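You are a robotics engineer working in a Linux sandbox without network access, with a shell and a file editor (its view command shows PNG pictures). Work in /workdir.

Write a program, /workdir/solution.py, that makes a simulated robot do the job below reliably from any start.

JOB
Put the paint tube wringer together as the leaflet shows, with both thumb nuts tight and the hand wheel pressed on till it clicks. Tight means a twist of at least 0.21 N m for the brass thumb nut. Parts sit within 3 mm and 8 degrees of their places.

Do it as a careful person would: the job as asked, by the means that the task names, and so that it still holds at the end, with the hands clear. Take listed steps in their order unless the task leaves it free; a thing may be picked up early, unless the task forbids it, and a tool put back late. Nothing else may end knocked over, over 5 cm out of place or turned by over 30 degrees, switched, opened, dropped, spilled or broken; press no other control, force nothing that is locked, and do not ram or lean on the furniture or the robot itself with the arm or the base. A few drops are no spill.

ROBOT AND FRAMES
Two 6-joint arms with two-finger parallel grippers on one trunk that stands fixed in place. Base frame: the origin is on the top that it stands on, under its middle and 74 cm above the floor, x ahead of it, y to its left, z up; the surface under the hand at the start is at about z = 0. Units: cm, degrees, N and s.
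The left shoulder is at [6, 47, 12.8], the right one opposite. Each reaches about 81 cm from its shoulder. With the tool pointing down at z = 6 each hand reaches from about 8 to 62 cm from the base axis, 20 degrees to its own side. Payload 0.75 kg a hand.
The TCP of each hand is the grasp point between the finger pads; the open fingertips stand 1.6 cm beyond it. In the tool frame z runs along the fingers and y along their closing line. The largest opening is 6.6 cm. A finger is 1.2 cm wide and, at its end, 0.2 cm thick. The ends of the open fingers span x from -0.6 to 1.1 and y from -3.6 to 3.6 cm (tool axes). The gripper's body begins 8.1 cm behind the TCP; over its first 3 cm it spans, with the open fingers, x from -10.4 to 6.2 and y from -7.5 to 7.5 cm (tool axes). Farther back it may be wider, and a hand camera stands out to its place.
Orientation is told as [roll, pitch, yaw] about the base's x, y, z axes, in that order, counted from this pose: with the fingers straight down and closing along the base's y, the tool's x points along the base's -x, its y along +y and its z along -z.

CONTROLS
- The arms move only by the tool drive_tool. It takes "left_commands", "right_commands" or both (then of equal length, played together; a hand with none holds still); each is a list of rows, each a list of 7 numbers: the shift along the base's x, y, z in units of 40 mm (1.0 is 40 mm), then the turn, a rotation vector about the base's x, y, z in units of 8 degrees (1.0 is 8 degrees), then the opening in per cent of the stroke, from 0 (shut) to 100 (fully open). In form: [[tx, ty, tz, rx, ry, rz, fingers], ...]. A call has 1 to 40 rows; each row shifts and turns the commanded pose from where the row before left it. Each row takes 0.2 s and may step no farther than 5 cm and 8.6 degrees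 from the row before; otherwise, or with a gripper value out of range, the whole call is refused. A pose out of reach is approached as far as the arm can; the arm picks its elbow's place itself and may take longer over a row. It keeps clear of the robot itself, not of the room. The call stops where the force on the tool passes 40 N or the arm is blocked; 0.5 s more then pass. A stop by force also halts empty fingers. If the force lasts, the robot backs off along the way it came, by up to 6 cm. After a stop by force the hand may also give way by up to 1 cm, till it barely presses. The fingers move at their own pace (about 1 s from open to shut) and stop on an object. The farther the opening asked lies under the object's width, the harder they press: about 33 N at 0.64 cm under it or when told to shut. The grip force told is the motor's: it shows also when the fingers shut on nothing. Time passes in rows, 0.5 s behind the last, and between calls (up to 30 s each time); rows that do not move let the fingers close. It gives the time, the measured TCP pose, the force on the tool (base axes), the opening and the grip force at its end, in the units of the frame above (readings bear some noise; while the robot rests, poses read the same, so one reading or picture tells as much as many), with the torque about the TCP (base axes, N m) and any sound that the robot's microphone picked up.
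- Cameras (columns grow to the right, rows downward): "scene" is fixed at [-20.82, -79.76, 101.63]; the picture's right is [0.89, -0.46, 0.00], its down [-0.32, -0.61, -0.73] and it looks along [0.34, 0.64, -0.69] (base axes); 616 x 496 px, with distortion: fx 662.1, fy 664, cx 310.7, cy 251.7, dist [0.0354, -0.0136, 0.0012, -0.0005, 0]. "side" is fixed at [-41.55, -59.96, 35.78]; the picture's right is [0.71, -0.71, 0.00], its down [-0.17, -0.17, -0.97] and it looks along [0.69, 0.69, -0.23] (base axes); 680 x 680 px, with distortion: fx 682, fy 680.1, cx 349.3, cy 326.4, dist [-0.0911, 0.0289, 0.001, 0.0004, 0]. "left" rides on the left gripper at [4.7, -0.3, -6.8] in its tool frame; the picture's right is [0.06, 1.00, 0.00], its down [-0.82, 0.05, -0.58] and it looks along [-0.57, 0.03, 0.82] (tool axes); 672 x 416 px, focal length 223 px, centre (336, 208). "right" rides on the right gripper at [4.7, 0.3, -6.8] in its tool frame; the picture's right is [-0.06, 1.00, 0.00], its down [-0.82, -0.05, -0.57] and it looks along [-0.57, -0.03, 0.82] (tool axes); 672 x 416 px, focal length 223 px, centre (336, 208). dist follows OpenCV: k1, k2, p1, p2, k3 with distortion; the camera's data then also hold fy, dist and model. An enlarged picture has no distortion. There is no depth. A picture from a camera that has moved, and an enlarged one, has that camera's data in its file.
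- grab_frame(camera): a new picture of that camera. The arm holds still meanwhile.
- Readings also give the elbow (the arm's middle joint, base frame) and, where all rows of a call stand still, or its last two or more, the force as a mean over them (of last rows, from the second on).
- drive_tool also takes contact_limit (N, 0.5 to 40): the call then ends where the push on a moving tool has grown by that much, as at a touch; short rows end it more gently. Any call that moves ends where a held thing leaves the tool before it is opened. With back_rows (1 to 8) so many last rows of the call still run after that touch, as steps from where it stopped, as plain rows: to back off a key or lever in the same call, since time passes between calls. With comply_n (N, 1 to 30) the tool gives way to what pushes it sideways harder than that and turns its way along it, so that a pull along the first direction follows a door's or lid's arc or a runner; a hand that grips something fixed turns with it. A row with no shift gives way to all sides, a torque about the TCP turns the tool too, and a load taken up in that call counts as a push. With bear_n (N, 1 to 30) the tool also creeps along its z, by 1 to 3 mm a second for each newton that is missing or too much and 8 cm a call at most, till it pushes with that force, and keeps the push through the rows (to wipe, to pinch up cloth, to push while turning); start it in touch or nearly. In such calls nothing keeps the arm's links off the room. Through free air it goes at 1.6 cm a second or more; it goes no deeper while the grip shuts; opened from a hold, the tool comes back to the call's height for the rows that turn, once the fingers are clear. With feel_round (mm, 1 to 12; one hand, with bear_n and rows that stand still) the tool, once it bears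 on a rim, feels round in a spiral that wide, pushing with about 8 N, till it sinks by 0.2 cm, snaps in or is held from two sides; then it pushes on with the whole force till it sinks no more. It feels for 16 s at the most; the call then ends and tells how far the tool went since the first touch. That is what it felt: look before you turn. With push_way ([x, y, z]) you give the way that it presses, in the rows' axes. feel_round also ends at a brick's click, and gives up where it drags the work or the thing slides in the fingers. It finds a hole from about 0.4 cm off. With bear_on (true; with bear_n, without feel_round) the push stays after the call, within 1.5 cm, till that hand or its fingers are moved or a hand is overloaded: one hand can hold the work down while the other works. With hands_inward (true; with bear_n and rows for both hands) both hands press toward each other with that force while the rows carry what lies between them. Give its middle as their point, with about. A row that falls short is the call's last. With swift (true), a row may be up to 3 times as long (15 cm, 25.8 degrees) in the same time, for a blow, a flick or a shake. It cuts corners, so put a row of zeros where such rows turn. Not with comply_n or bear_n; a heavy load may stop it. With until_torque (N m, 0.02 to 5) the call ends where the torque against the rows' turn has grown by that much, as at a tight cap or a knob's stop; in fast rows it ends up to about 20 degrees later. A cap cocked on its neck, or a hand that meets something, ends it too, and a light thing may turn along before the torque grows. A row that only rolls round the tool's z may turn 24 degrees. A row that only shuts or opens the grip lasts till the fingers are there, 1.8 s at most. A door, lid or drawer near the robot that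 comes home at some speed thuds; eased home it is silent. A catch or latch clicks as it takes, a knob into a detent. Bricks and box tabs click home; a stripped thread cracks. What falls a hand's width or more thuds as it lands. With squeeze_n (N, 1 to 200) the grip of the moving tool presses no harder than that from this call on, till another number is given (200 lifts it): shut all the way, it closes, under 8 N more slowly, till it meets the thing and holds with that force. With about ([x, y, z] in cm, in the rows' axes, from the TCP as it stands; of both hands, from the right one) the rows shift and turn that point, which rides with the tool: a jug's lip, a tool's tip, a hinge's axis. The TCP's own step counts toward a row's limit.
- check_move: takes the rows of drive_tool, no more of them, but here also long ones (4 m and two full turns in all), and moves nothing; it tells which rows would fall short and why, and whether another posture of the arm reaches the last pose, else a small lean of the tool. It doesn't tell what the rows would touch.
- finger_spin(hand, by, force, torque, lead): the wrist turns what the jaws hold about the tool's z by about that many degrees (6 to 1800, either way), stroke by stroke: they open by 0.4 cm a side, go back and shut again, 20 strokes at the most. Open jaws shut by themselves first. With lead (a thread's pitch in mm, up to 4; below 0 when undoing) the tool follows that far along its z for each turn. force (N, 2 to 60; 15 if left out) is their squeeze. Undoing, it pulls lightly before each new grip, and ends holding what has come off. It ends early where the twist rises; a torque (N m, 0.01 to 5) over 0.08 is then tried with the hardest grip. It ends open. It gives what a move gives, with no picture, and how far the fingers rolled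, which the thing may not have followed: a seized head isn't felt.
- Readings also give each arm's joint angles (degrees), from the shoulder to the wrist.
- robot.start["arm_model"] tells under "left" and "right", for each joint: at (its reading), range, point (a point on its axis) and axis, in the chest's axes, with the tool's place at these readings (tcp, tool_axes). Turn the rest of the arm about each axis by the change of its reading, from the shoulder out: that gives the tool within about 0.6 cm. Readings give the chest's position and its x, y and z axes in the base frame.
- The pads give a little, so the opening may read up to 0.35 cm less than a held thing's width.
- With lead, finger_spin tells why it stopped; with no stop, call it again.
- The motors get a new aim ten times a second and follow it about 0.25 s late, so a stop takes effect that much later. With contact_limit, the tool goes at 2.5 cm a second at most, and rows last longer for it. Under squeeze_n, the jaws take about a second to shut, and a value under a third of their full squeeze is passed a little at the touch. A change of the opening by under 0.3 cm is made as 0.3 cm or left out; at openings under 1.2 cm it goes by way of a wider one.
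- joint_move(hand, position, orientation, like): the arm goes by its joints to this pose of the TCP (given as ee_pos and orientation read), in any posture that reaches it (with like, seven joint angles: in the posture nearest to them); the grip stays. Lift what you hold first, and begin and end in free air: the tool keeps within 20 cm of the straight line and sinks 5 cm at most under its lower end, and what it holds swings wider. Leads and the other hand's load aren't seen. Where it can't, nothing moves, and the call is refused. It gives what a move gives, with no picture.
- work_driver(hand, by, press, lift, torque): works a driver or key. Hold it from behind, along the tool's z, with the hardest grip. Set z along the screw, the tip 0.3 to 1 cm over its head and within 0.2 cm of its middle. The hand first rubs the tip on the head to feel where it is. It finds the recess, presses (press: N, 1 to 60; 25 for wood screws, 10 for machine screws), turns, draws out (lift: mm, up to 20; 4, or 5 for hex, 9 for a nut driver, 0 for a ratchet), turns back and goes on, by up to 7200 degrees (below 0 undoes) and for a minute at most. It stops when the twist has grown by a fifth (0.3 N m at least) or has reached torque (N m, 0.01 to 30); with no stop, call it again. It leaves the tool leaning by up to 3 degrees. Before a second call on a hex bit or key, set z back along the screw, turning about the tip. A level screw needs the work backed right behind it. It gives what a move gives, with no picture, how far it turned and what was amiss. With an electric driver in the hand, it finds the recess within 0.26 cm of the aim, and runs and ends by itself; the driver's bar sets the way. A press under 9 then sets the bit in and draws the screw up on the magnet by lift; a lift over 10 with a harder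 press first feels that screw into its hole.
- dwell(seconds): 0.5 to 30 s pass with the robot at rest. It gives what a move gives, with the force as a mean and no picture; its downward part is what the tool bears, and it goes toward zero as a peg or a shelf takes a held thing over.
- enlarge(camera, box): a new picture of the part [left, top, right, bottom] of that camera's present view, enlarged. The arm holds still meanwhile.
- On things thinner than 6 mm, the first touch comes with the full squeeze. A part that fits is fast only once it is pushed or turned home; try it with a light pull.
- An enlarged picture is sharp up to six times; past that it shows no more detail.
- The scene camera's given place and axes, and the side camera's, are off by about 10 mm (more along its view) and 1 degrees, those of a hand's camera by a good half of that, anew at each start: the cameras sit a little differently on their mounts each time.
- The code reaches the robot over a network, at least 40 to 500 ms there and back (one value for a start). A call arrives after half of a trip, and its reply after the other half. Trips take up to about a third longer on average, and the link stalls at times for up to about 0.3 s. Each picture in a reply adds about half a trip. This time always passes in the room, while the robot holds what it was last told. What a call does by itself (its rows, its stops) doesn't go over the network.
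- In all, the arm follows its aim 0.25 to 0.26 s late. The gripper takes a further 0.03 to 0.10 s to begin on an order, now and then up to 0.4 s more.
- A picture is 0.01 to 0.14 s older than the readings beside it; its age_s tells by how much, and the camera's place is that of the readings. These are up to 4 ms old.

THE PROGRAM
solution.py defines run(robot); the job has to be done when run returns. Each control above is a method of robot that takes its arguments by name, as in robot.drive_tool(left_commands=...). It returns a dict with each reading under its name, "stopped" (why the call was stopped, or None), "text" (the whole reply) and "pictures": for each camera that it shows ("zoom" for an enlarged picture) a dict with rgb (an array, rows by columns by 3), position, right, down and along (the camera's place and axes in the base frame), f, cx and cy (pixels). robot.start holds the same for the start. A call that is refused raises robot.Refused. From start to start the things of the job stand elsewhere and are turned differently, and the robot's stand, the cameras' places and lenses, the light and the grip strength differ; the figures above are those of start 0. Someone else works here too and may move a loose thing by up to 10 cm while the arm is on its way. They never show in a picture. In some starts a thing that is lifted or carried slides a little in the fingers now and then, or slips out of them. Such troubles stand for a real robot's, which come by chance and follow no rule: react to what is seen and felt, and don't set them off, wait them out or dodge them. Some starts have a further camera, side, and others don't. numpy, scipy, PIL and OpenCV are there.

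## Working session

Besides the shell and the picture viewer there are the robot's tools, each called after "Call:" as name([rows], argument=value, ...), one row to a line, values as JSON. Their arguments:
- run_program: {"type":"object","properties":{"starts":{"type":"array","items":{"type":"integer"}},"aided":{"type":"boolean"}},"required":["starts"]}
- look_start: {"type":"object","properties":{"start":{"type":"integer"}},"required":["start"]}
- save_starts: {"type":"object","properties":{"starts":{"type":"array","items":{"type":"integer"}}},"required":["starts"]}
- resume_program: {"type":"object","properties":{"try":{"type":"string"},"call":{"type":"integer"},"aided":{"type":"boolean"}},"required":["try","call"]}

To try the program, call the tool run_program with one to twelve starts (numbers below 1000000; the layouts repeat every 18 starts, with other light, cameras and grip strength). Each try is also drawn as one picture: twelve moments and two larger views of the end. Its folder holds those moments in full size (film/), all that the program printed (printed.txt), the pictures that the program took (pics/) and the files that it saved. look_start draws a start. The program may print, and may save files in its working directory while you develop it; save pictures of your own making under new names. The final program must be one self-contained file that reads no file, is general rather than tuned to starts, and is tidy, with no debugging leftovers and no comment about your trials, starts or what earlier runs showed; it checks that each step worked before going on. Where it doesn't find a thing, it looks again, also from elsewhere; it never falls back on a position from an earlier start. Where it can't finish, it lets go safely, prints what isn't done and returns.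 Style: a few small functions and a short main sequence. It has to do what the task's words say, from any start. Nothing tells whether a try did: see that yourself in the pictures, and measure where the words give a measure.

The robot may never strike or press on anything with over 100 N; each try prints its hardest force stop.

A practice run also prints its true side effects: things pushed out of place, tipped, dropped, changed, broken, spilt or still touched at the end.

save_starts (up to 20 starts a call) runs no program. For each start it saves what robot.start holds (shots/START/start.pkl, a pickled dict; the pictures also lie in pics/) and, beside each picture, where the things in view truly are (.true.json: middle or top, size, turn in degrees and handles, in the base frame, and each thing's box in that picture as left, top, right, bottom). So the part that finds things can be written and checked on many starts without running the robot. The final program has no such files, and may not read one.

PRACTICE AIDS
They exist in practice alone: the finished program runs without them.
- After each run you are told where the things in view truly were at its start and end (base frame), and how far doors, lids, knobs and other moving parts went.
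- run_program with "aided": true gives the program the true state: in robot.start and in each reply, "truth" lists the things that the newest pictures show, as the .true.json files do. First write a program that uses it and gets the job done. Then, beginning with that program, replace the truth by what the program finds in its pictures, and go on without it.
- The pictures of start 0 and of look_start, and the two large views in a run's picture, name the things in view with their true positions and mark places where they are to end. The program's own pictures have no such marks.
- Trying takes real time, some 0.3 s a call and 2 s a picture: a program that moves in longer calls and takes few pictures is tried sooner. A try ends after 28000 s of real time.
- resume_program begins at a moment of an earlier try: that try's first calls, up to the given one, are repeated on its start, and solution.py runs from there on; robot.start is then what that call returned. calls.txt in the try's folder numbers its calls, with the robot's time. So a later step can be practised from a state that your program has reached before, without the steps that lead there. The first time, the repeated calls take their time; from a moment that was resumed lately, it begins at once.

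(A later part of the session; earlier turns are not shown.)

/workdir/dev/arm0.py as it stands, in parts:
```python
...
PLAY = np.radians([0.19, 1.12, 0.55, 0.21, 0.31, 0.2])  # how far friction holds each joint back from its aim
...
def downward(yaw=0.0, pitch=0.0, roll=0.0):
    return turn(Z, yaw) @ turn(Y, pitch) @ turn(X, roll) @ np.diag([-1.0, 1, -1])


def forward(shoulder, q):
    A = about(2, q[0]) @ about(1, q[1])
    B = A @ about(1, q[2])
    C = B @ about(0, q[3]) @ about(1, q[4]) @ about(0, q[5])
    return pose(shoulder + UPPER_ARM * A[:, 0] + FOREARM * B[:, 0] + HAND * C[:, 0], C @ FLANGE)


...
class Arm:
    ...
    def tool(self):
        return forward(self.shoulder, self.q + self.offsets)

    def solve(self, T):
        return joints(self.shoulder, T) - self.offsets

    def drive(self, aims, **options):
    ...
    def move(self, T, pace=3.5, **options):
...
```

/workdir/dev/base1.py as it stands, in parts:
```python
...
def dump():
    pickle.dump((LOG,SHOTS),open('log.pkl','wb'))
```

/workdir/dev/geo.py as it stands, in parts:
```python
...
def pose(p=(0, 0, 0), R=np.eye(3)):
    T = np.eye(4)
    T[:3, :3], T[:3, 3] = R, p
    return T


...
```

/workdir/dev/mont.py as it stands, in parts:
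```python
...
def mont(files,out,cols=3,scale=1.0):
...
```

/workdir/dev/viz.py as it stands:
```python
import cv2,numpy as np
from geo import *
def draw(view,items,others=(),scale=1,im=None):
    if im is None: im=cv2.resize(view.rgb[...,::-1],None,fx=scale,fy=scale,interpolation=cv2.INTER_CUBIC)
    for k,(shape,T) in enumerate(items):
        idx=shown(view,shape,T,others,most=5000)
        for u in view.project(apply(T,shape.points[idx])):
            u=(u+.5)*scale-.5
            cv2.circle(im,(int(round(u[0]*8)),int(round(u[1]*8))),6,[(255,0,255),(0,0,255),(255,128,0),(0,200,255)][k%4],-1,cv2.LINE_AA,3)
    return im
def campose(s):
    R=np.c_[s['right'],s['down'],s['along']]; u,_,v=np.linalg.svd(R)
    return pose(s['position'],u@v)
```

```bash
cd /workdir; cat > dev/t.py <<'E'
import sys; sys.path.insert(0,'dev')
from viz import *; from mont import mont
import pickle
np.set_printoptions(precision=2,suppress=True,linewidth=250)
for st in (2,3):
    L,S,O=pickle.load(open(f'runs/008_start{st}/log.pkl','rb'))
    for tr,e0,e1,e2,E,Q in O:
        print(st,tr,e0,e1,e2,'|',' '.join(str(e) for e in E))
    for tr,e0,e1,e2,E,Q in O[:4]: print(np.array(Q).T)
S=[s for st in (0,1) for s in pickle.load(open(f'runs/008_start{st}/log.pkl','rb'))[1]]
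mont([s['rgb'][...,::-1] for s in S],'v/a.png',4,.7)
E
python dev/t.py
```

```text
2 0 [-0.02 -0.12 -0.07] [0.   0.03 0.04] [-0.01  0.16  0.01] | [0.28 0.11 0.09] [-0.21 -0.04  0.06] [ 0.15 -0.11  0.35] [ 0.01  0.22 -0.03] [-0.03 -0.13 -0.1 ]
2 1 [ 0.01  0.2  -0.03] [ 0.17 -0.34  0.52] [-0.12  0.18 -0.03] | [ 0.09 -0.11 -0.1 ] [-0.01  0.02  0.12] [ 0.1   0.07 -0.18] [ 0.03 -0.03 -0.07] [-0.22 -0.01  0.07]
2 2 [ 0.13 -0.14 -0.09] [-0.03  0.   -0.14] [0.02 0.17 0.08] | [ 0.09 -0.16  0.27] [-0.08  0.01  0.02] [ 0.22 -0.08  0.09] [-0.05  0.28  0.07] [-0.05  0.11  0.34]
2 3 [ 0.07 -0.23  0.3 ] [-0.04  0.02 -0.14] [-0.13  0.07  0.18] | [-0.1   0.18 -0.04] [ 0.09 -0.04 -0.  ] [ 0.09 -0.1  -0.11] [-0.04 -0.08 -0.16] [-0.02  0.02 -0.21]
2 4 [-0.09  0.15  0.46] [ 0.03 -0.03 -0.39] [-0.13  0.01  0.04] | [0.3  0.01 0.21] [ 0.07 -0.1  -0.02] [-0.05  0.05  0.01] [-0.13 -0.03 -0.14] [ 0.05  0.07 -0.04]
2 5 [ 0.44 -0.08 -0.05] [-0.12 -0.13 -0.01] [0.08 0.16 0.03] | [-0.19  0.02  0.34] [-0.03 -0.03 -0.17] [ 0.05  0.12 -0.01] [-0.02 -0.    0.14] [-0.13  0.05  0.  ]
2 6 [-0.04 -0.12  0.13] [-0.18  0.02  0.08] [0.1  0.12 0.16] | [-0.01 -0.03  0.02] [ 0.01 -0.01  0.15] [-0.04  0.09 -0.06] [-0.07 -0.08 -0.07] [0.03 0.03 0.03]
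2 7 [-0.05 -0.27  0.21] [ 0.06 -0.24  0.73] [ 0.16  0.26 -0.21] | [-0.16 -0.02 -0.22] [-0.01 -0.18  0.01] [ 0.16 -0.08  0.14] [ 0.13  0.19 -0.06] [0.12 0.18 0.11]
[[ 0.36 -0.28  0.21  0.11 -0.09]
 [-0.13 -0.04  0.25 -0.34  0.26]
 [ 0.03 -0.06 -1.07  0.6  -0.22]
 [ 0.    0.07 -0.21 -0.01  0.  ]
 [-0.04  0.17  0.74 -0.12 -0.04]
 [ 0.34 -0.4   0.2   0.19 -0.3 ]]
[[ 0.09  0.04  0.18 -0.09 -0.21]
 [ 0.5  -0.31  0.1   0.25 -0.23]
 [-0.54  0.22  0.2  -0.23  0.21]
 [-0.12 -0.07 -0.04  0.24 -0.09]
 [ 0.31 -0.27 -0.21  0.19 -0.01]
 [ 0.21  0.15  0.3  -0.21 -0.39]]
[[ 0.03 -0.01  0.18  0.17 -0.01]
 [ 0.13 -0.18  0.28 -0.56 -0.37]
 [-0.71  0.24 -0.6   0.71 -0.08]
 [-0.05 -0.16  0.06 -0.14  0.06]
 [ 0.31 -0.17  0.24 -0.14  0.37]
 [ 0.17  0.14 -0.2   0.31  0.01]]
[[-0.05  0.23 -0.03 -0.16 -0.09]
 [-0.49  0.09  0.51  0.24 -0.13]
 [ 0.89 -0.14 -0.64 -0.09  0.62]
 [ 0.1  -0.39  0.19  0.19  0.21]
 [-0.39 -0.07  0.34 -0.04 -0.57]
 [ 0.21 -0.    0.23  0.1  -0.33]]
3 0 [-0.11 -0.08 -0.13] [-0.04  0.08  0.  ] [-0.06  0.03  0.1 ] | [0.18 0.1  0.24] [ 0.01 -0.05  0.02] [-0.13  0.04  0.02] [ 0.06  0.06 -0.1 ] [-0.13 -0.05  0.06]
3 1 [0.14 0.24 0.07] [ 0.01 -0.24  0.37] [-0.03  0.14 -0.06] | [-0.06 -0.03  0.03] [ 0.07 -0.01 -0.15] [-0.03  0.02  0.03] [-0.07  0.07  0.14] [-0.03 -0.09  0.  ]
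3 2 [-0.01 -0.28 -0.09] [-0.04  0.2   0.17] [-0.09  0.08 -0.21] | [ 0.14 -0.14  0.17] [ 0.    0.27 -0.05] [ 0.   -0.03 -0.12] [-0.16 -0.11  0.07] [ 0.11 -0.06  0.07]
3 3 [ 0.08 -0.22  0.02] [ 0.05  0.08 -0.1 ] [ 0.    0.14 -0.25] | [-0.03  0.08  0.5 ] [-0.03 -0.13  0.06] [ 0.12  0.09 -0.08] [ 0.03  0.1  -0.14] [ 0.   -0.02  0.07]
3 4 [ 0.07 -0.15  1.07] [0.02 0.15 0.02] [-0.14  0.07 -0.11] | [-0.02 -0.06  0.15] [ 0.    0.04 -0.11] [0.04 0.12 0.15] [0.   0.   0.09] [ 0.01 -0.06 -0.03]
3 5 [ 0.16 -0.2   0.05] [-0.15 -0.05  0.05] [ 0.01  0.19 -0.04] | [0.09 0.08 0.31] [ 0.   -0.01  0.02] [-0.06  0.11 -0.11] [ 0.06 -0.04  0.07] [-0.12  0.08 -0.12]
3 6 [ 0.09 -0.15  0.26] [0.09 0.06 0.06] [-0.06  0.18 -0.14] | [-0.08  0.03  0.33] [ 0.15  0.04 -0.13] [ 0.03 -0.02  0.15] [ 0.01 -0.03  0.12] [-0.08  0.08  0.15]
3 7 [ 0.03 -0.14  0.48] [-0.08 -0.17  0.49] [ 0.07  0.   -0.09] | [0.04 0.03 0.05] [ 0.08  0.05 -0.15] [-0.    0.13  0.08] [-0.03  0.    0.11] [-0.02 -0.01  0.07]
[[ 0.3  -0.01 -0.13 -0.05 -0.17]
 [-0.21  0.11 -0.3  -0.11 -0.12]
 [-0.13 -0.21  0.44  0.37  0.08]
 [-0.14  0.    0.01  0.36  0.01]
 [ 0.19  0.1  -0.28 -0.32 -0.1 ]
 [ 0.39 -0.02 -0.04  0.11 -0.18]]
[[-0.01  0.12 -0.06 -0.03 -0.17]
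 [ 0.09  0.11 -0.04 -0.22  0.19]
 [-0.19  0.13 -0.    0.05 -0.27]
 [-0.17 -0.09  0.09  0.    0.19]
 [ 0.24 -0.28  0.08  0.17  0.16]
 [-0.37  0.24 -0.16 -0.12 -0.09]]
[[-0.01  0.2  -0.04 -0.2   0.06]
 [ 0.28 -0.52  0.02 -0.    0.24]
 [-0.76  0.89  0.19 -0.13 -0.51]
 [ 0.2  -0.08  0.06 -0.08  0.08]
 [ 0.37 -0.43 -0.3   0.07  0.32]
 [-0.1   0.13 -0.32  0.04 -0.02]]
[[-0.05 -0.13  0.21  0.12 -0.09]
 [-0.79  0.53 -0.24 -0.27  0.15]
 [ 0.36 -1.    0.55  0.71 -0.38]
 [ 0.14  0.08 -0.09 -0.09  0.19]
 [-0.26  0.77 -0.52 -0.55  0.34]
 [-0.18 -0.06  0.27  0.18 -0.12]]
```

View /workdir/v/a.png

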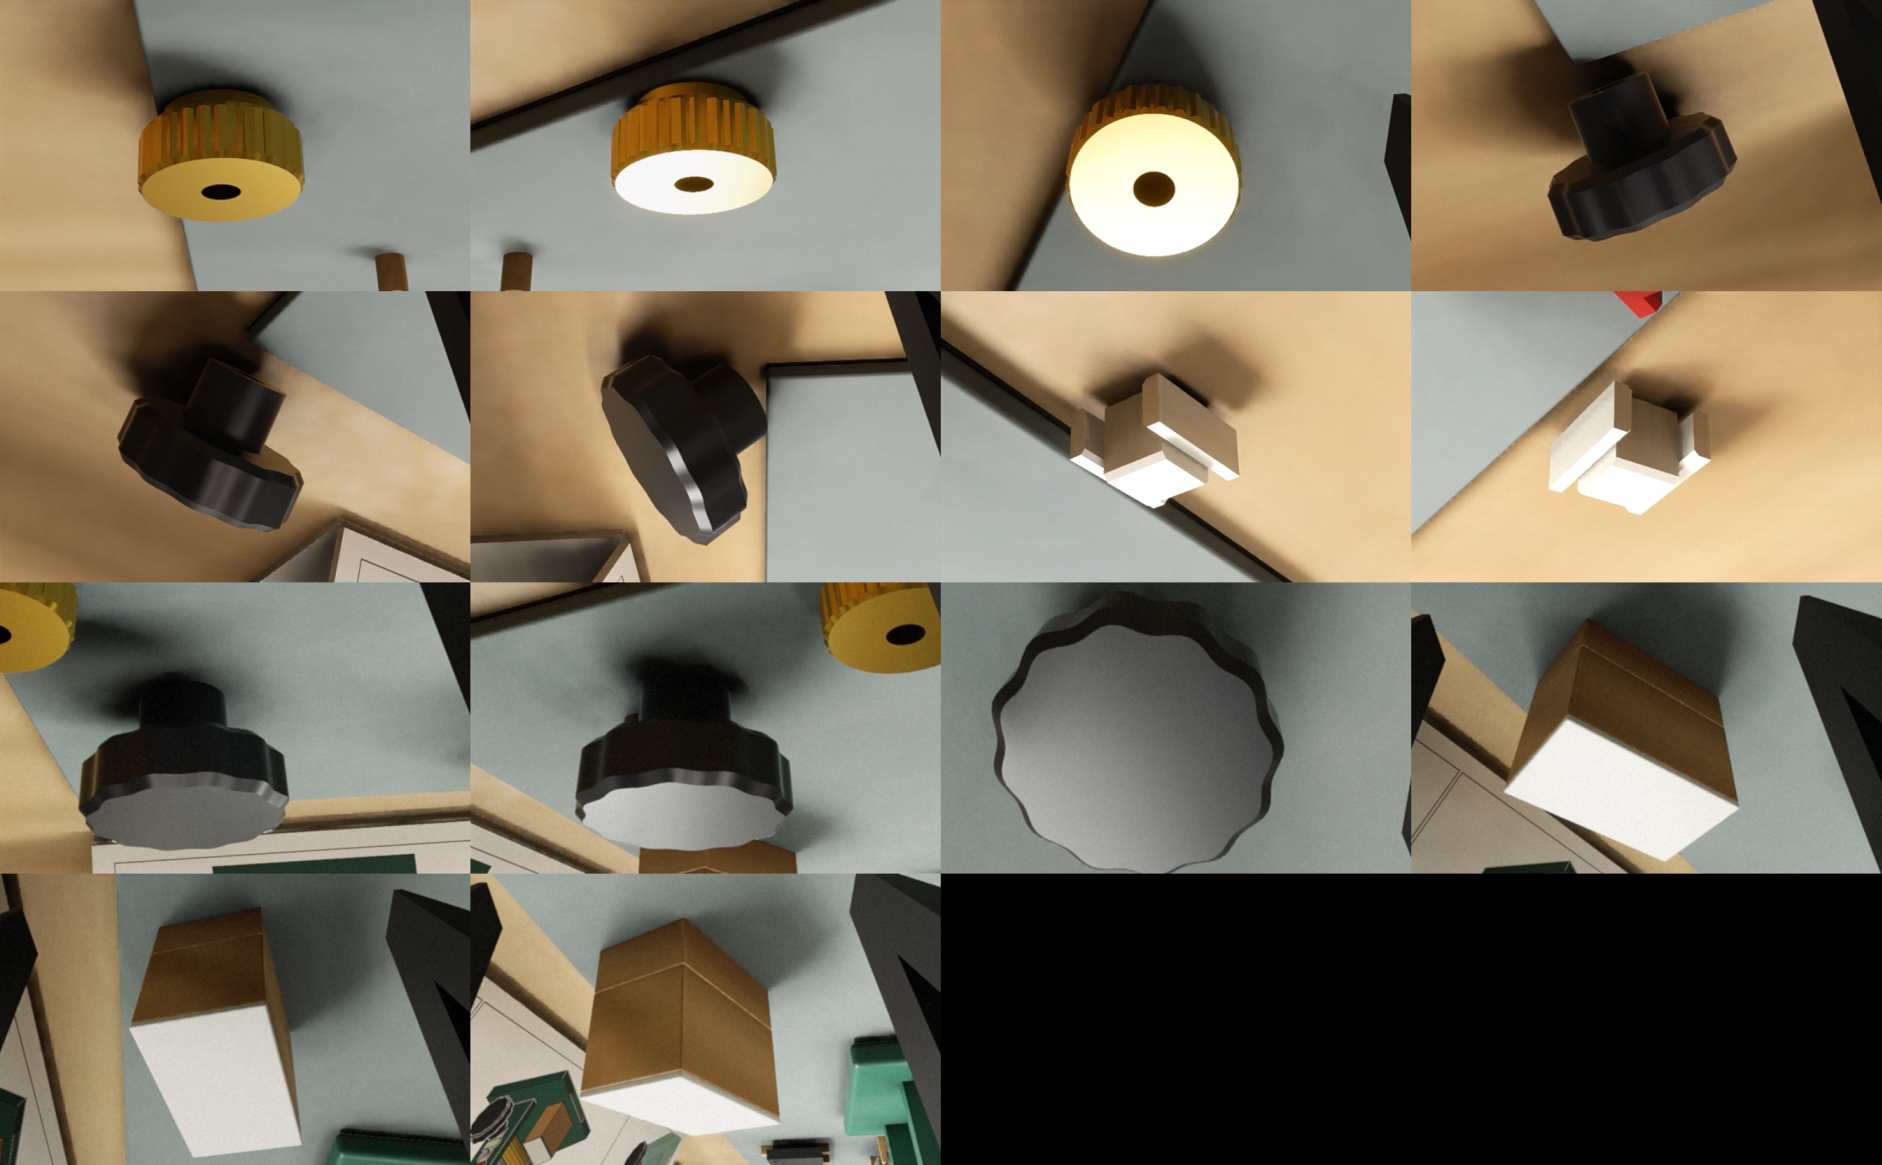

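```bash
cd /workdir; cat > dev/x2.py <<'E'

import pickle
LOG=[]; SHOTS=[]; OUT=[]
def run(robot):
    try: main(robot)
    finally: pickle.dump((LOG,SHOTS,OUT),open('log.pkl','wb'))
def precision(A,p,rng,variant):
    for trial in range(9):
        R=downward(rng.uniform(-130,40))
        t=p+np.r_[rng.uniform(-4,4,2),0]
        A.move(pose(t+[0,0,4],R))
        A.move(pose(t,R),pace=1.5); E=[A.tool[:3,3]-t]; Q=[]
        use=[0,4]
        for i in range(10):
            e=(t-A.tool[:3,3])[:2]
            if np.linalg.norm(e)<.025: break
            J=np.array([(forward(A.shoulder,A.q+1e-4*np.eye(6)[j])[:2,3]-A.tool[:2,3])/1e-4 for j in use]).T
            d=np.zeros(6); d[use]=np.linalg.solve(J,e)
            act=np.zeros(6,bool); act[use]=abs(d[use])*np.linalg.norm(J,axis=0)>.017
            if variant==0:
                want=np.sign(d)*np.maximum(PLAY*.8+abs(d)*.8,np.sign(d)*A.slack+np.radians([.04,0,0,0,.07,0]))
            else:
                want=np.sign(d)*np.maximum(PLAY*.6+abs(d)*.7,np.sign(d)*A.slack+np.radians([.03,0,0,0,.05,0]))
            q0=A.q; aim=A.q+np.where(act,want,A.slack)
            s0=A.slack
            A.drive([aim])
            E.append(A.tool[:3,3]-t); Q.append(np.degrees([d,s0,aim-q0,A.q-q0]))
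        z0=A.tool[:3,3]; aim=A.q+A.slack; aim[1]=A.q[1]+PLAY[1]+.8/45
        A.drive([A.q+A.slack+(aim-A.q-A.slack)*k for k in(.4,.7,1)])
        OUT.append((trial,E,Q,A.tool[:3,3]-z0))
        A.slack=A.slack.clip(-PLAY,PLAY)
def main(robot):
    L,R=Arm(robot,'left'),Arm(robot,'right')
    tr=robot.start['truth']
    def at(n,k=0): return np.array([t['centre'] for t in tr if t['name']==n][k])
    R.move(pose([20,-30,22],downward()))
    L.move(pose([20,22,22],downward()))
    L.move(pose([20,22,13],downward()))
    precision(L,np.array([12,0,0.])*0+np.array([14,12,13.]) if at('wringer frame')[0]>25 else np.array([32,-4,17.]),np.random.default_rng(0),int(at('hand wheel')[0]>38))
E
cat dev/geo.py dev/arm0.py dev/x2.py > solution.py
sed -i 's/np.array(\[12,0,0.\])\*0+np.array(\[14,12,13.\]) if at(.wringer frame.)\[0\]>25 else np.array(\[32,-4,17.\])/np.array([27,7,17.])/; s/L.move(pose(\[20,22,13\],downward()))/pass/' solution.py; tail -3 solution.py
cat > dev/t.py <<'E'
import sys; sys.path.insert(0,'dev')
from viz import *; from mont import mont
import pickle
S=pickle.load(open(f'runs/007_start1/log.pkl','rb'))[1]+pickle.load(open(f'runs/007_start0/log.pkl','rb'))[1][6:]
mont([s['rgb'][...,::-1] for s in S],'v/a.png',3,.9)
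E
python dev/t.py
```

```text
    L.move(pose([20,22,22],downward()))
    pass
    precision(L,np.array([27,7,17.]),np.random.default_rng(0),int(at('hand wheel')[0]>38))
```

Call:
run_program(starts=[2,3], aided=true)

```text
start 2: the program ran to its end; ended at 123 s after 103 calls; force stops 0; side effects: none; picture: runs/009_start2/film.png
truly, at the start (base frame, cm): brass roller middle [20.0, 23.2, 2.4], turned -56.0 degrees; steel roller middle [26.5, 24.0, 2.4], turned -58.0 degrees; white spacer block middle [28.2, -10.9, 1.3], turned 5.0 degrees; red pressure block middle [22.3, -33.0, 0.7], turned -173.0 degrees; white spacer block middle [24.3, 15.7, 1.3], turned 107.0 degrees; red pressure block middle [7.2, -23.2, 0.7], turned -146.0 degrees; bridge plate middle [34.5, 24.0, 1.8], turned -90.0 degrees; tube bed middle [37.8, 11.4, 3.0], turned -95.0 degrees; brass thumb nut middle [6.7, -7.9, 0.7], turned -59.0 degrees; brass thumb nut middle [25.7, -28.0, 0.8], turned -71.0 degrees; hand wheel middle [36.2, -20.3, 2.1], turned -85.0 degrees; wringer frame middle [24.0, 4.0, 6.5], turned -90.0 degrees; wringer board middle [28.0, 4.0, 1.3], turned -90.0 degrees; wringer leaflet middle [54.3, 2.4, 13.3], turned -84.0 degrees; saucer leaflet middle [57.9, 51.5, 13.3], turned -90.0 degrees
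truly, at the end (base frame, cm): brass roller middle [20.0, 23.2, 2.4], turned -56.0 degrees; steel roller middle [26.5, 24.0, 2.4], turned -58.0 degrees; white spacer block middle [28.2, -10.9, 1.3], turned 5.0 degrees; red pressure block middle [22.3, -33.0, 0.7], turned -173.0 degrees; white spacer block middle [24.3, 15.7, 1.3], turned 107.0 degrees; red pressure block middle [7.2, -23.2, 0.7], turned -146.0 degrees; bridge plate middle [34.5, 24.0, 1.8], turned -90.0 degrees; tube bed middle [37.8, 11.4, 3.0], turned -95.0 degrees; brass thumb nut middle [6.7, -7.9, 0.7], turned -59.0 degrees; brass thumb nut middle [25.7, -28.0, 0.8], turned -71.0 degrees; hand wheel middle [36.2, -20.3, 2.1], turned -85.0 degrees; wringer frame middle [24.0, 4.0, 6.5], turned -90.0 degrees; wringer board middle [28.0, 4.0, 1.3], turned -90.0 degrees; wringer leaflet middle [54.3, 2.4, 13.3], turned -84.0 degrees

start 3: the program ran to its end; ended at 111 s after 92 calls; force stops 0; side effects: none; picture: runs/009_start3/film.png
truly, at the start (base frame, cm): brass roller middle [20.0, 23.2, 2.4], turned -56.0 degrees; steel roller middle [26.5, 24.0, 2.4], turned -57.0 degrees; white spacer block middle [15.0, 2.7, 0.8], turned -150.0 degrees; red pressure block middle [23.9, -23.6, 1.3], turned -50.0 degrees; white spacer block middle [25.6, -12.8, 1.3], turned 33.0 degrees; red pressure block middle [15.0, -29.8, 0.7], turned 52.0 degrees; bridge plate middle [34.5, 24.0, 1.8], turned -90.0 degrees; tube bed middle [34.9, 7.7, 3.0], turned 1.0 degrees; brass thumb nut middle [28.6, -6.4, 1.3], turned 81.0 degrees; brass thumb nut middle [1.8, -18.4, 0.7], turned -30.0 degrees; hand wheel middle [39.3, -24.6, 2.1], turned -102.0 degrees; wringer frame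 middle [24.0, 4.0, 6.5], turned -90.0 degrees; wringer board middle [28.0, 4.0, 1.3], turned -90.0 degrees; wringer leaflet middle [54.1, -1.0, 13.3], turned -92.0 degrees
truly, at the end (base frame, cm): brass roller middle [20.0, 23.2, 2.4], turned -56.0 degrees; steel roller middle [26.5, 24.0, 2.4], turned -57.0 degrees; white spacer block middle [15.0, 2.7, 0.8], turned -150.0 degrees; red pressure block middle [23.9, -23.6, 1.3], turned -50.0 degrees; white spacer block middle [25.6, -12.8, 1.3], turned 33.0 degrees; red pressure block middle [15.0, -29.8, 0.7], turned 52.0 degrees; bridge plate middle [34.5, 24.0, 1.8], turned -90.0 degrees; tube bed middle [34.9, 7.7, 3.0], turned 1.0 degrees; brass thumb nut middle [28.6, -6.4, 1.3], turned 81.0 degrees; brass thumb nut middle [1.8, -18.4, 0.7], turned -30.0 degrees; hand wheel middle [39.3, -24.6, 2.1], turned -102.0 degrees; wringer frame middle [24.0, 4.0, 6.5], turned -90.0 degrees; wringer board middle [28.0, 4.0, 1.3], turned -90.0 degrees; wringer leaflet middle [54.1, -1.0, 13.3], turned -92.0 degrees
```

View /workdir/v/a.png

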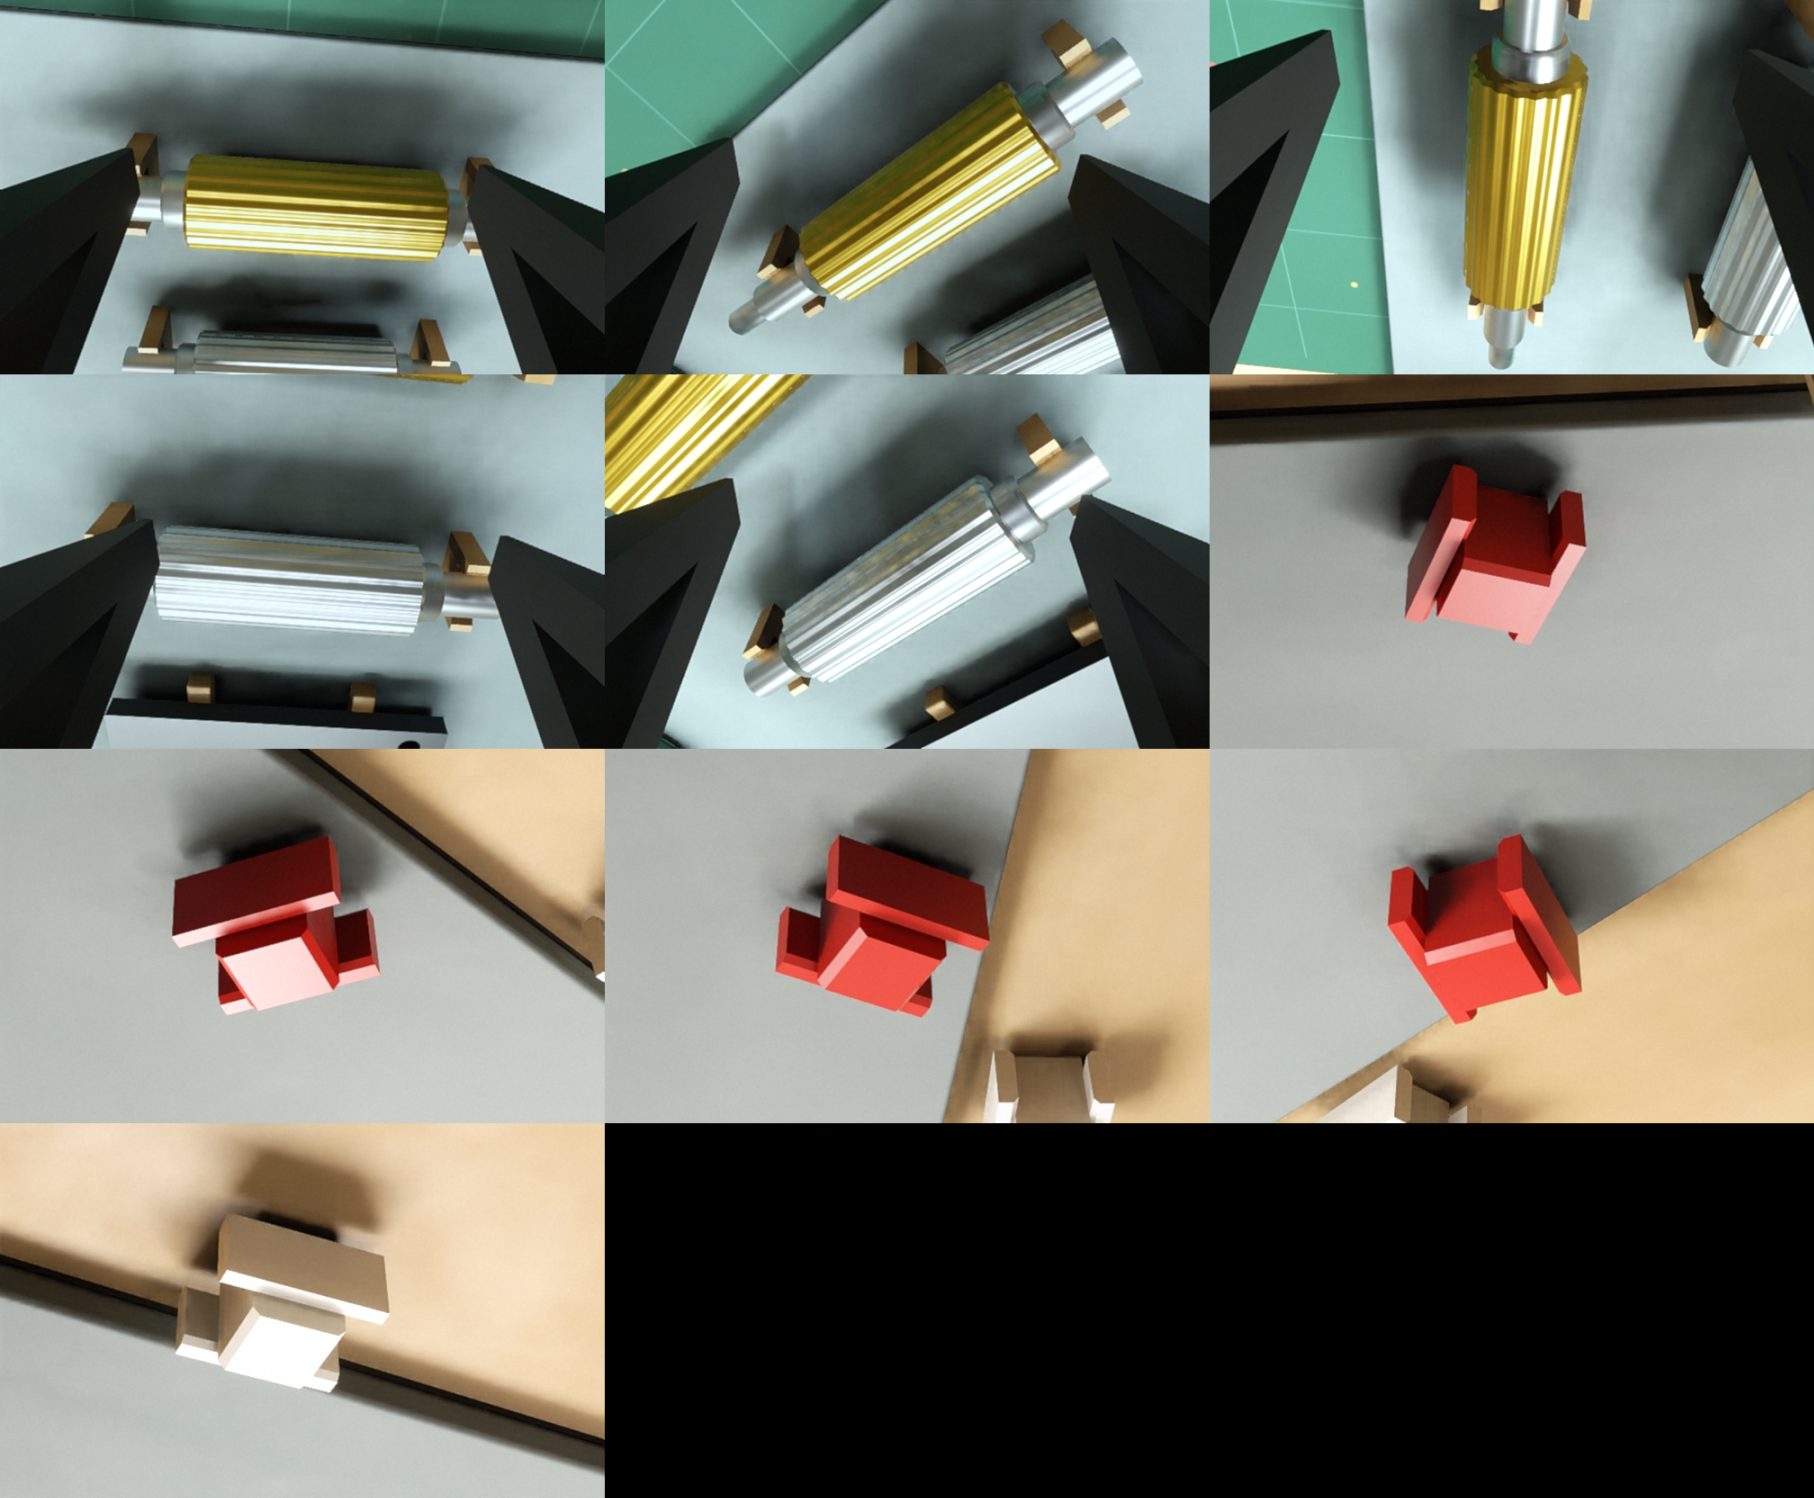

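```bash
cd /workdir; cat > dev/t.py <<'E'
import pickle,numpy as np
np.set_printoptions(precision=2,suppress=True,linewidth=250)
for st in (2,3):
    L,S,O=pickle.load(open(f'runs/009_start{st}/log.pkl','rb'))
    for tr,E,Q,dz in O:
        print(st,tr,np.linalg.norm(np.array(E)[:,:2],axis=1),'z',np.array(E)[[0,-1],2],'down',dz)
    for tr,E,Q,dz in O[:3]:
        for q in Q: print('   base',q[:,0],'wrist',q[:,4],'others',q[3,[1,2,3,5]])
        print()
E
python dev/t.py
```

```text
2 0 [0.1  0.21 0.1  0.09 0.06 0.05 0.06 0.07 0.01] z [-0.13 -0.02] down [ 0.05  0.08 -0.62]
2 1 [0.29 0.12 0.16 0.12 0.1  0.08 0.13 0.11 0.14 0.11 0.07] z [0.32 0.12] down [-0.09  0.07 -0.62]
2 2 [0.08 0.08 0.05 0.04 0.03 0.03 0.1  0.11 0.11 0.05 0.08] z [0.11 0.16] down [ 0.12 -0.04 -0.74]
2 3 [0.05 0.14 0.09 0.07 0.05 0.06 0.11 0.09 0.11 0.03 0.02] z [-0.14 -0.08] down [-0.11  0.12 -0.71]
2 4 [0.05 0.1  0.1  0.08 0.09 0.08 0.08 0.04 0.12 0.11 0.11] z [ 0.18 -0.  ] down [ 0.09 -0.16 -0.72]
2 5 [0.15 0.13 0.05 0.2  0.13 0.1  0.1  0.05 0.03 0.03 0.04] z [0.06 0.07] down [-0.04  0.11 -0.46]
2 6 [0.13 0.09 0.11 0.11 0.14 0.02] z [0.06 0.07] down [ 0.    0.09 -0.88]
2 7 [0.18 0.1  0.09 0.07 0.07 0.03 0.07 0.19 0.15 0.14 0.12] z [0.23 0.1 ] down [ 0.05  0.17 -0.57]
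2 8 [0.14 0.  ] z [ 0.   -0.12] down [-0.14  0.18 -0.69]
   base [-0.11  0.19 -0.24 -0.19] wrist [ 0.11 -0.31  0.34  0.31] others [-0.22  0.34  0.15 -0.1 ]
   base [ 0.02 -0.05 -0.05 -0.06] wrist [-0.59  0.03 -0.72 -0.84] others [-0.06  0.05 -0.01 -0.06]
   base [0.08 0.01 0.22 0.02] wrist [0.19 0.12 0.4  0.14] others [-0.08  0.15 -0.07  0.02]
   base [0.09 0.2  0.24 0.06] wrist [-0.13  0.25 -0.35 -0.2 ] others [-0.05  0.04 -0.07  0.06]
   base [ 0.07  0.18  0.22 -0.02] wrist [ 0.02 -0.15 -0.15 -0.04] others [-0.05  0.02  0.07 -0.02]
   base [0.06 0.24 0.28 0.01] wrist [ 0.03 -0.11 -0.11  0.08] others [ 0.08 -0.16 -0.    0.01]
   base [0.05 0.27 0.31 0.01] wrist [ 0.13 -0.19  0.35 -0.15] others [-0.08  0.09 -0.    0.01]
   base [0.04 0.31 0.35 0.03] wrist [0.17 0.5  0.57 0.24] others [ 0.04 -0.06  0.07  0.02]

   base [ 0.14 -0.19  0.26  0.04] wrist [ 0.76 -0.31  0.86  0.57] others [-0.12  0.44  0.1  -0.06]
   base [0.05 0.22 0.26 0.27] wrist [-0.34  0.29 -0.52 -0.14] others [ 0.01  0.01 -0.06  0.28]
   base [-0.19 -0.01 -0.31 -0.19] wrist [-0.2  -0.37 -0.44 -0.45] others [ 0.01 -0.03  0.17 -0.11]
   base [-0.08 -0.11 -0.21  0.  ] wrist [ 0.29  0.01  0.48 -0.11] others [-0.03  0.11 -0.09 -0.09]
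   base [-0.04 -0.22 -0.26 -0.  ] wrist [ 0.26  0.58  0.65 -0.01] others [-0.03  0.04 -0.    0.1 ]
   base [-0.03 -0.25 -0.29 -0.15] wrist [0.22 0.67 0.74 0.42] others [-0.07  0.1   0.05 -0.15]
   base [ 0.09 -0.15  0.22  0.23] wrist [-0.32  0.32 -0.5  -0.73] others [-0.06  0.09 -0.17  0.24]
   base [-0.06 -0.   -0.2   0.02] wrist [ 0.29  0.23  0.48 -0.13] others [-0.03  0.06  0.03  0.01]
   base [-0.09 -0.22 -0.26 -0.07] wrist [0.34 0.61 0.68 0.01] others [-0.02  0.01 -0.    0.03]
   base [-0.02 -0.19 -0.23  0.01] wrist [0.31 0.67 0.74 0.04] others [-0.    0.06 -0.03  0.02]

   base [0.1  0.19 0.23 0.01] wrist [-0.04 -0.31 -0.31 -0.01] others [-0.02  0.03  0.    0.01]
   base [0.09 0.23 0.27 0.04] wrist [-0.06 -0.3  -0.37 -0.76] others [-0.28  0.54 -0.03 -0.16]
   base [0.06 0.22 0.26 0.01] wrist [ 0.05  0.39  0.39 -0.04] others [-0.03  0.07 -0.    0.01]
   base [0.05 0.25 0.29 0.06] wrist [-0.    0.43  0.43 -0.07] others [-0.07  0.08 -0.08  0.07]
   base [0.03 0.23 0.27 0.01] wrist [-0.04  0.5   0.5   0.01] others [-0.02  0.01 -0.    0.01]
   base [0.02 0.27 0.31 0.1 ] wrist [-0.06  0.49 -0.3  -0.31] others [-0.05  0.01  0.   -0.1 ]
   base [-0.08  0.21 -0.21 -0.17] wrist [ 0.23  0.01  0.43 -0.12] others [-0.03  0.06  0.06 -0.17]
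   base [ 0.06 -0.05  0.2  -0.02] wrist [ 0.28  0.55  0.62 -0.01] others [-0.02  0.03  0.   -0.02]
   base [0.09 0.22 0.26 0.16] wrist [0.25 0.63 0.7  0.35] others [ 0.   -0.08 -0.31  0.18]
   base [0.06 0.11 0.2  0.2 ] wrist [-0.02  0.35  0.35 -0.03] others [-0.06  0.03 -0.09  0.21]

3 0 [0.02] z [0.04 0.04] down [ 0.    0.03 -1.  ]
3 1 [0.27 0.07 0.08 0.05 0.05 0.05 0.06 0.05 0.04 0.04 0.07] z [0.2  0.26] down [ 0.07 -0.09 -0.79]
3 2 [0.14 0.15 0.15 0.1  0.1  0.01] z [0.23 0.31] down [ 0.13 -0.13 -0.82]
3 3 [0.11 0.11 0.11 0.09 0.05 0.04 0.05 0.05 0.03 0.02] z [-0.06  0.11] down [ 0.02 -0.08 -0.9 ]
3 4 [0.14 0.15 0.14 0.1  0.06 0.06 0.04 0.09 0.09 0.01] z [-0.2  -0.59] down [ 0.02 -0.09 -0.71]
3 5 [0.06 0.06 0.06 0.09 0.05 0.04 0.05 0.05 0.07 0.04 0.1 ] z [0.15 0.22] down [ 0.06 -0.07 -1.06]
3 6 [0.11 0.14 0.1  0.11 0.1  0.08 0.08 0.07 0.05 0.04 0.03] z [0.01 0.17] down [-0.02  0.07 -0.49]
3 7 [0.02] z [0.22 0.22] down [ 0.05 -0.07 -0.99]
3 8 [0.13 0.03 0.04 0.11 0.11 0.05 0.11 0.11 0.1  0.08 0.07] z [0.24 0.16] down [-0.07 -0.03 -0.76]

   base [-0.07 -0.19 -0.22  0.03] wrist [ 0.75 -0.31  0.71  0.1 ] others [-0.27  0.49 -0.01  0.03]
   base [-0.09 -0.25 -0.28 -0.01] wrist [0.03 0.61 0.61 0.16] others [-0.03  0.06 -0.07 -0.  ]
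   base [-0.05 -0.27 -0.3  -0.13] wrist [-0.2   0.45 -0.32 -0.04] others [ 0.01 -0.03  0.13 -0.14]
   base [ 0.02 -0.17 -0.17 -0.03] wrist [-0.12 -0.29 -0.34 -0.11] others [-0.08  0.09  0.04 -0.03]
   base [ 0.03 -0.14  0.14  0.  ] wrist [-0.14 -0.23 -0.28  0.02] others [-0.   -0.02 -0.    0.  ]
   base [0.03 0.14 0.17 0.08] wrist [-0.14 -0.3  -0.35  0.04] others [-0.   -0.04 -0.    0.08]
   base [-0.05  0.09 -0.15 -0.02] wrist [-0.13 -0.39 -0.44  0.06] others [ 0.   -0.06  0.   -0.02]
   base [-0.03 -0.13 -0.16 -0.02] wrist [-0.13 -0.5  -0.55 -0.08] others [-0.05  0.04  0.04 -0.03]
   base [-0.02 -0.13 -0.13  0.  ] wrist [-0.1  -0.47 -0.52  0.02] others [-0.   -0.02 -0.    0.  ]
   base [-0.02 -0.13 -0.13  0.02] wrist [-0.1  -0.54 -0.59 -0.31] others [-0.03  0.03  0.01  0.02]

   base [-0.13  0.19 -0.2  -0.07] wrist [-0.26 -0.31 -0.37 -0.23] others [-0.21  0.29 -0.03  0.03]
   base [-0.05 -0.14 -0.17 -0.02] wrist [-0.4  -0.14 -0.47 -0.26] others [-0.16  0.22 -0.11  0.19]
   base [ 0.02 -0.15 -0.15 -0.01] wrist [-0.42 -0.21 -0.48 -0.14] others [ 0.    0.   -0.03 -0.01]
   base [ 0.04 -0.14  0.14 -0.01] wrist [-0.28 -0.34 -0.39  0.06] others [ 0.01 -0.08  0.   -0.01]
   base [0.04 0.15 0.18 0.08] wrist [-0.26 -0.46 -0.51 -0.41] others [-0.1   0.09 -0.09  0.09]
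```

```bash
cd /workdir; cat > dev/x2.py <<'E'

import pickle
LOG=[]; SHOTS=[]; OUT=[]
def run(robot):
    try: main(robot)
    finally: pickle.dump((LOG,SHOTS,OUT),open('log.pkl','wb'))
def precision(A,p,rng,variant):
    for trial in range(10):
        R=downward(rng.uniform(-130,40))
        t=p+np.r_[rng.uniform(-4,4,2),0]
        A.move(pose(t+[0,0,4],R))
        A.move(pose(t,R),pace=1.5); E=[A.tool[:3,3]-t]; Q=[]
        A.drive([A.q]); E.append(A.tool[:3,3]-t)
        use=[0,4]; boost=np.zeros(6); lastd=np.zeros(6)
        for i in range(12):
            e=(t-A.tool[:3,3])[:2]
            if np.linalg.norm(e)<.03: break
            J=np.array([(forward(A.shoulder,A.q+1e-4*np.eye(6)[j])[:2,3]-A.tool[:2,3])/1e-4 for j in use]).T
            d=np.zeros(6); d[use]=np.linalg.solve(J,e)
            act=np.zeros(6,bool); act[use]=abs(d[use])*np.linalg.norm(J,axis=0)>.021
            boost*=np.sign(d)==np.sign(lastd); lastd=d
            q0=A.q; p0=A.tool[:2,3]
            if variant==0:
                want=act*np.sign(d)*(PLAY*(.8+boost)+abs(d)*.8)
                A.drive([q0+want])
            elif variant==1:
                want=act*np.sign(d)*(PLAY*(1.1+1.4*boost)+abs(d)*1.2)
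                A.drive([q0+want,q0+act*d*.5])
            else:
                want=act*np.sign(d)*(PLAY*(.9+boost)+abs(d)*1.0)
                A.drive([q0+want,q0+want,q0+act*d*.5])
            m=np.zeros(6); m[use]=np.linalg.solve(J,A.tool[:2,3]-p0)
            boost=np.where(act&(m*np.sign(d)<.3*abs(d)),boost+.3,boost*.5)
            E.append(A.tool[:3,3]-t); Q.append(np.degrees([d,want,m]))
        z0=A.tool[:3,3]; q0=A.q
        A.drive([q0]+[q0+np.eye(6)[1]*(PLAY[1]+k*.8/45) for k in(.1,.4,.7,1)])
        OUT.append((trial,E,Q,A.tool[:3,3]-z0,np.degrees(A.q-q0)))
        A.slack=A.slack.clip(-PLAY,PLAY)
def main(robot):
    L,R=Arm(robot,'left'),Arm(robot,'right')
    tr=robot.start['truth']
    def at(n,k=0): return np.array([t['centre'] for t in tr if t['name']==n][k])
    R.move(pose([20,-30,22],downward()))
    L.move(pose([20,22,22],downward()))
    precision(L,np.array([27,7,17.]),np.random.default_rng(0),{36.2:0,39.3:1,39.0:2}[at('hand wheel')[0]])
E
cat dev/geo.py dev/arm0.py dev/x2.py > solution.py
cat > dev/t.py <<'E'
import pickle,numpy as np,glob
np.set_printoptions(precision=2,suppress=True,linewidth=250)
for st in (2,3,5):
    L,S,O=pickle.load(open(sorted(glob.glob(f'runs/*_start{st}/log.pkl'))[-1],'rb'))
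    for tr,E,Q,dz,dq in O:
        print(st,tr,np.linalg.norm(np.array(E)[:,:2],axis=1),'down',dz,dq)
    Q=np.array([q for o in O for q in o[2]])
    for j in (0,4):
        q=Q[:,:,j]; q=q[q[:,1]!=0]; q=q*np.sign(q[:,1:2]); q=q[np.argsort(q[:,1])]
        print(' '.join(f'{a:.2f}>{b:.2f}' for a,b in q[:,1:]))
E
```

```text
(no output)
```

Call:
run_program(starts=[2,3,5], aided=true)

```text
start 2: the program ran to its end; ended at 137 s after 110 calls; force stops 0; side effects: none; picture: runs/010_start2/film.png
truly, at the start (base frame, cm): brass roller middle [20.0, 23.2, 2.4], turned -56.0 degrees; steel roller middle [26.5, 24.0, 2.4], turned -58.0 degrees; white spacer block middle [28.2, -10.9, 1.3], turned 5.0 degrees; red pressure block middle [22.3, -33.0, 0.7], turned -173.0 degrees; white spacer block middle [24.3, 15.7, 1.3], turned 107.0 degrees; red pressure block middle [7.2, -23.2, 0.7], turned -146.0 degrees; bridge plate middle [34.5, 24.0, 1.8], turned -90.0 degrees; tube bed middle [37.8, 11.4, 3.0], turned -95.0 degrees; brass thumb nut middle [6.7, -7.9, 0.7], turned -59.0 degrees; brass thumb nut middle [25.7, -28.0, 0.8], turned -71.0 degrees; hand wheel middle [36.2, -20.3, 2.1], turned -85.0 degrees; wringer frame middle [24.0, 4.0, 6.5], turned -90.0 degrees; wringer board middle [28.0, 4.0, 1.3], turned -90.0 degrees; wringer leaflet middle [54.3, 2.4, 13.3], turned -84.0 degrees; saucer leaflet middle [57.9, 51.5, 13.3], turned -90.0 degrees
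truly, at the end (base frame, cm): brass roller middle [20.0, 23.2, 2.4], turned -56.0 degrees; steel roller middle [26.5, 24.0, 2.4], turned -58.0 degrees; white spacer block middle [28.2, -10.9, 1.3], turned 5.0 degrees; red pressure block middle [22.3, -33.0, 0.7], turned -173.0 degrees; white spacer block middle [24.3, 15.7, 1.3], turned 107.0 degrees; red pressure block middle [7.2, -23.2, 0.7], turned -146.0 degrees; bridge plate middle [34.5, 24.0, 1.8], turned -90.0 degrees; tube bed middle [37.8, 11.4, 3.0], turned -95.0 degrees; brass thumb nut middle [6.7, -7.9, 0.7], turned -59.0 degrees; brass thumb nut middle [25.7, -28.0, 0.8], turned -71.0 degrees; hand wheel middle [36.2, -20.3, 2.1], turned -85.0 degrees; wringer frame middle [24.0, 4.0, 6.5], turned -90.0 degrees; wringer board middle [28.0, 4.0, 1.3], turned -90.0 degrees; wringer leaflet middle [54.3, 2.4, 13.3], turned -84.0 degrees

start 3: the program ran to its end; ended at 150 s after 112 calls; force stops 0; side effects: none; picture: runs/010_start3/film.png
truly, at the start (base frame, cm): brass roller middle [20.0, 23.2, 2.4], turned -56.0 degrees; steel roller middle [26.5, 24.0, 2.4], turned -57.0 degrees; white spacer block middle [15.0, 2.7, 0.8], turned -150.0 degrees; red pressure block middle [23.9, -23.6, 1.3], turned -50.0 degrees; white spacer block middle [25.6, -12.8, 1.3], turned 33.0 degrees; red pressure block middle [15.0, -29.8, 0.7], turned 52.0 degrees; bridge plate middle [34.5, 24.0, 1.8], turned -90.0 degrees; tube bed middle [34.9, 7.7, 3.0], turned 1.0 degrees; brass thumb nut middle [28.6, -6.4, 1.3], turned 81.0 degrees; brass thumb nut middle [1.8, -18.4, 0.7], turned -30.0 degrees; hand wheel middle [39.3, -24.6, 2.1], turned -102.0 degrees; wringer frame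 middle [24.0, 4.0, 6.5], turned -90.0 degrees; wringer board middle [28.0, 4.0, 1.3], turned -90.0 degrees; wringer leaflet middle [54.1, -1.0, 13.3], turned -92.0 degrees
truly, at the end (base frame, cm): brass roller middle [20.0, 23.2, 2.4], turned -56.0 degrees; steel roller middle [26.5, 24.0, 2.4], turned -57.0 degrees; white spacer block middle [15.0, 2.7, 0.8], turned -150.0 degrees; red pressure block middle [23.9, -23.6, 1.3], turned -50.0 degrees; white spacer block middle [25.6, -12.8, 1.3], turned 33.0 degrees; red pressure block middle [15.0, -29.8, 0.7], turned 52.0 degrees; bridge plate middle [34.5, 24.0, 1.8], turned -90.0 degrees; tube bed middle [34.9, 7.7, 3.0], turned 1.0 degrees; brass thumb nut middle [28.6, -6.4, 1.3], turned 81.0 degrees; brass thumb nut middle [1.8, -18.4, 0.7], turned -30.0 degrees; hand wheel middle [39.3, -24.6, 2.1], turned -102.0 degrees; wringer frame middle [24.0, 4.0, 6.5], turned -90.0 degrees; wringer board middle [28.0, 4.0, 1.3], turned -90.0 degrees; wringer leaflet middle [54.1, -1.0, 13.3], turned -92.0 degrees

start 5: the program ran to its end; ended at 140 s after 97 calls; force stops 0; side effects: none; picture: runs/010_start5/film.png
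truly, at the start (base frame, cm): brass roller middle [20.0, 23.2, 2.4], turned -54.0 degrees; steel roller middle [26.5, 24.0, 2.4], turned -55.0 degrees; white spacer block middle [8.2, -4.0, 0.7], turned -133.0 degrees; red pressure block middle [23.1, -33.1, 0.7], turned 174.0 degrees; white spacer block middle [17.7, -13.2, 1.3], turned -35.0 degrees; red pressure block middle [16.5, -29.9, 0.7], turned -71.0 degrees; bridge plate middle [34.5, 24.0, 1.8], turned -90.0 degrees; tube bed middle [34.2, 3.3, 3.0], turned 75.0 degrees; brass thumb nut middle [23.1, -8.3, 1.3], turned -170.0 degrees; brass thumb nut middle [24.1, -26.5, 1.3], turned 169.0 degrees; hand wheel middle [39.0, -21.5, 2.1], turned -156.0 degrees; wringer frame middle [24.0, 4.0, 6.5], turned -90.0 degrees; wringer board middle [28.0, 4.0, 1.3], turned -90.0 degrees; wringer leaflet middle [54.9, 1.6, 13.3], turned -90.0 degrees
truly, at the end (base frame, cm): brass roller middle [20.0, 23.2, 2.4], turned -54.0 degrees; steel roller middle [26.5, 24.0, 2.4], turned -55.0 degrees; white spacer block middle [8.2, -4.0, 0.7], turned -133.0 degrees; red pressure block middle [23.1, -33.1, 0.7], turned 174.0 degrees; white spacer block middle [17.7, -13.2, 1.3], turned -35.0 degrees; red pressure block middle [16.5, -29.9, 0.7], turned -71.0 degrees; bridge plate middle [34.5, 24.0, 1.8], turned -90.0 degrees; tube bed middle [34.2, 3.3, 3.0], turned 75.0 degrees; brass thumb nut middle [23.1, -8.3, 1.3], turned -170.0 degrees; brass thumb nut middle [24.1, -26.5, 1.3], turned 169.0 degrees; hand wheel middle [39.0, -21.5, 2.1], turned -156.0 degrees; wringer frame middle [24.0, 4.0, 6.5], turned -90.0 degrees; wringer board middle [28.0, 4.0, 1.3], turned -90.0 degrees; wringer leaflet middle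 [54.9, 1.6, 13.3], turned -90.0 degrees
```

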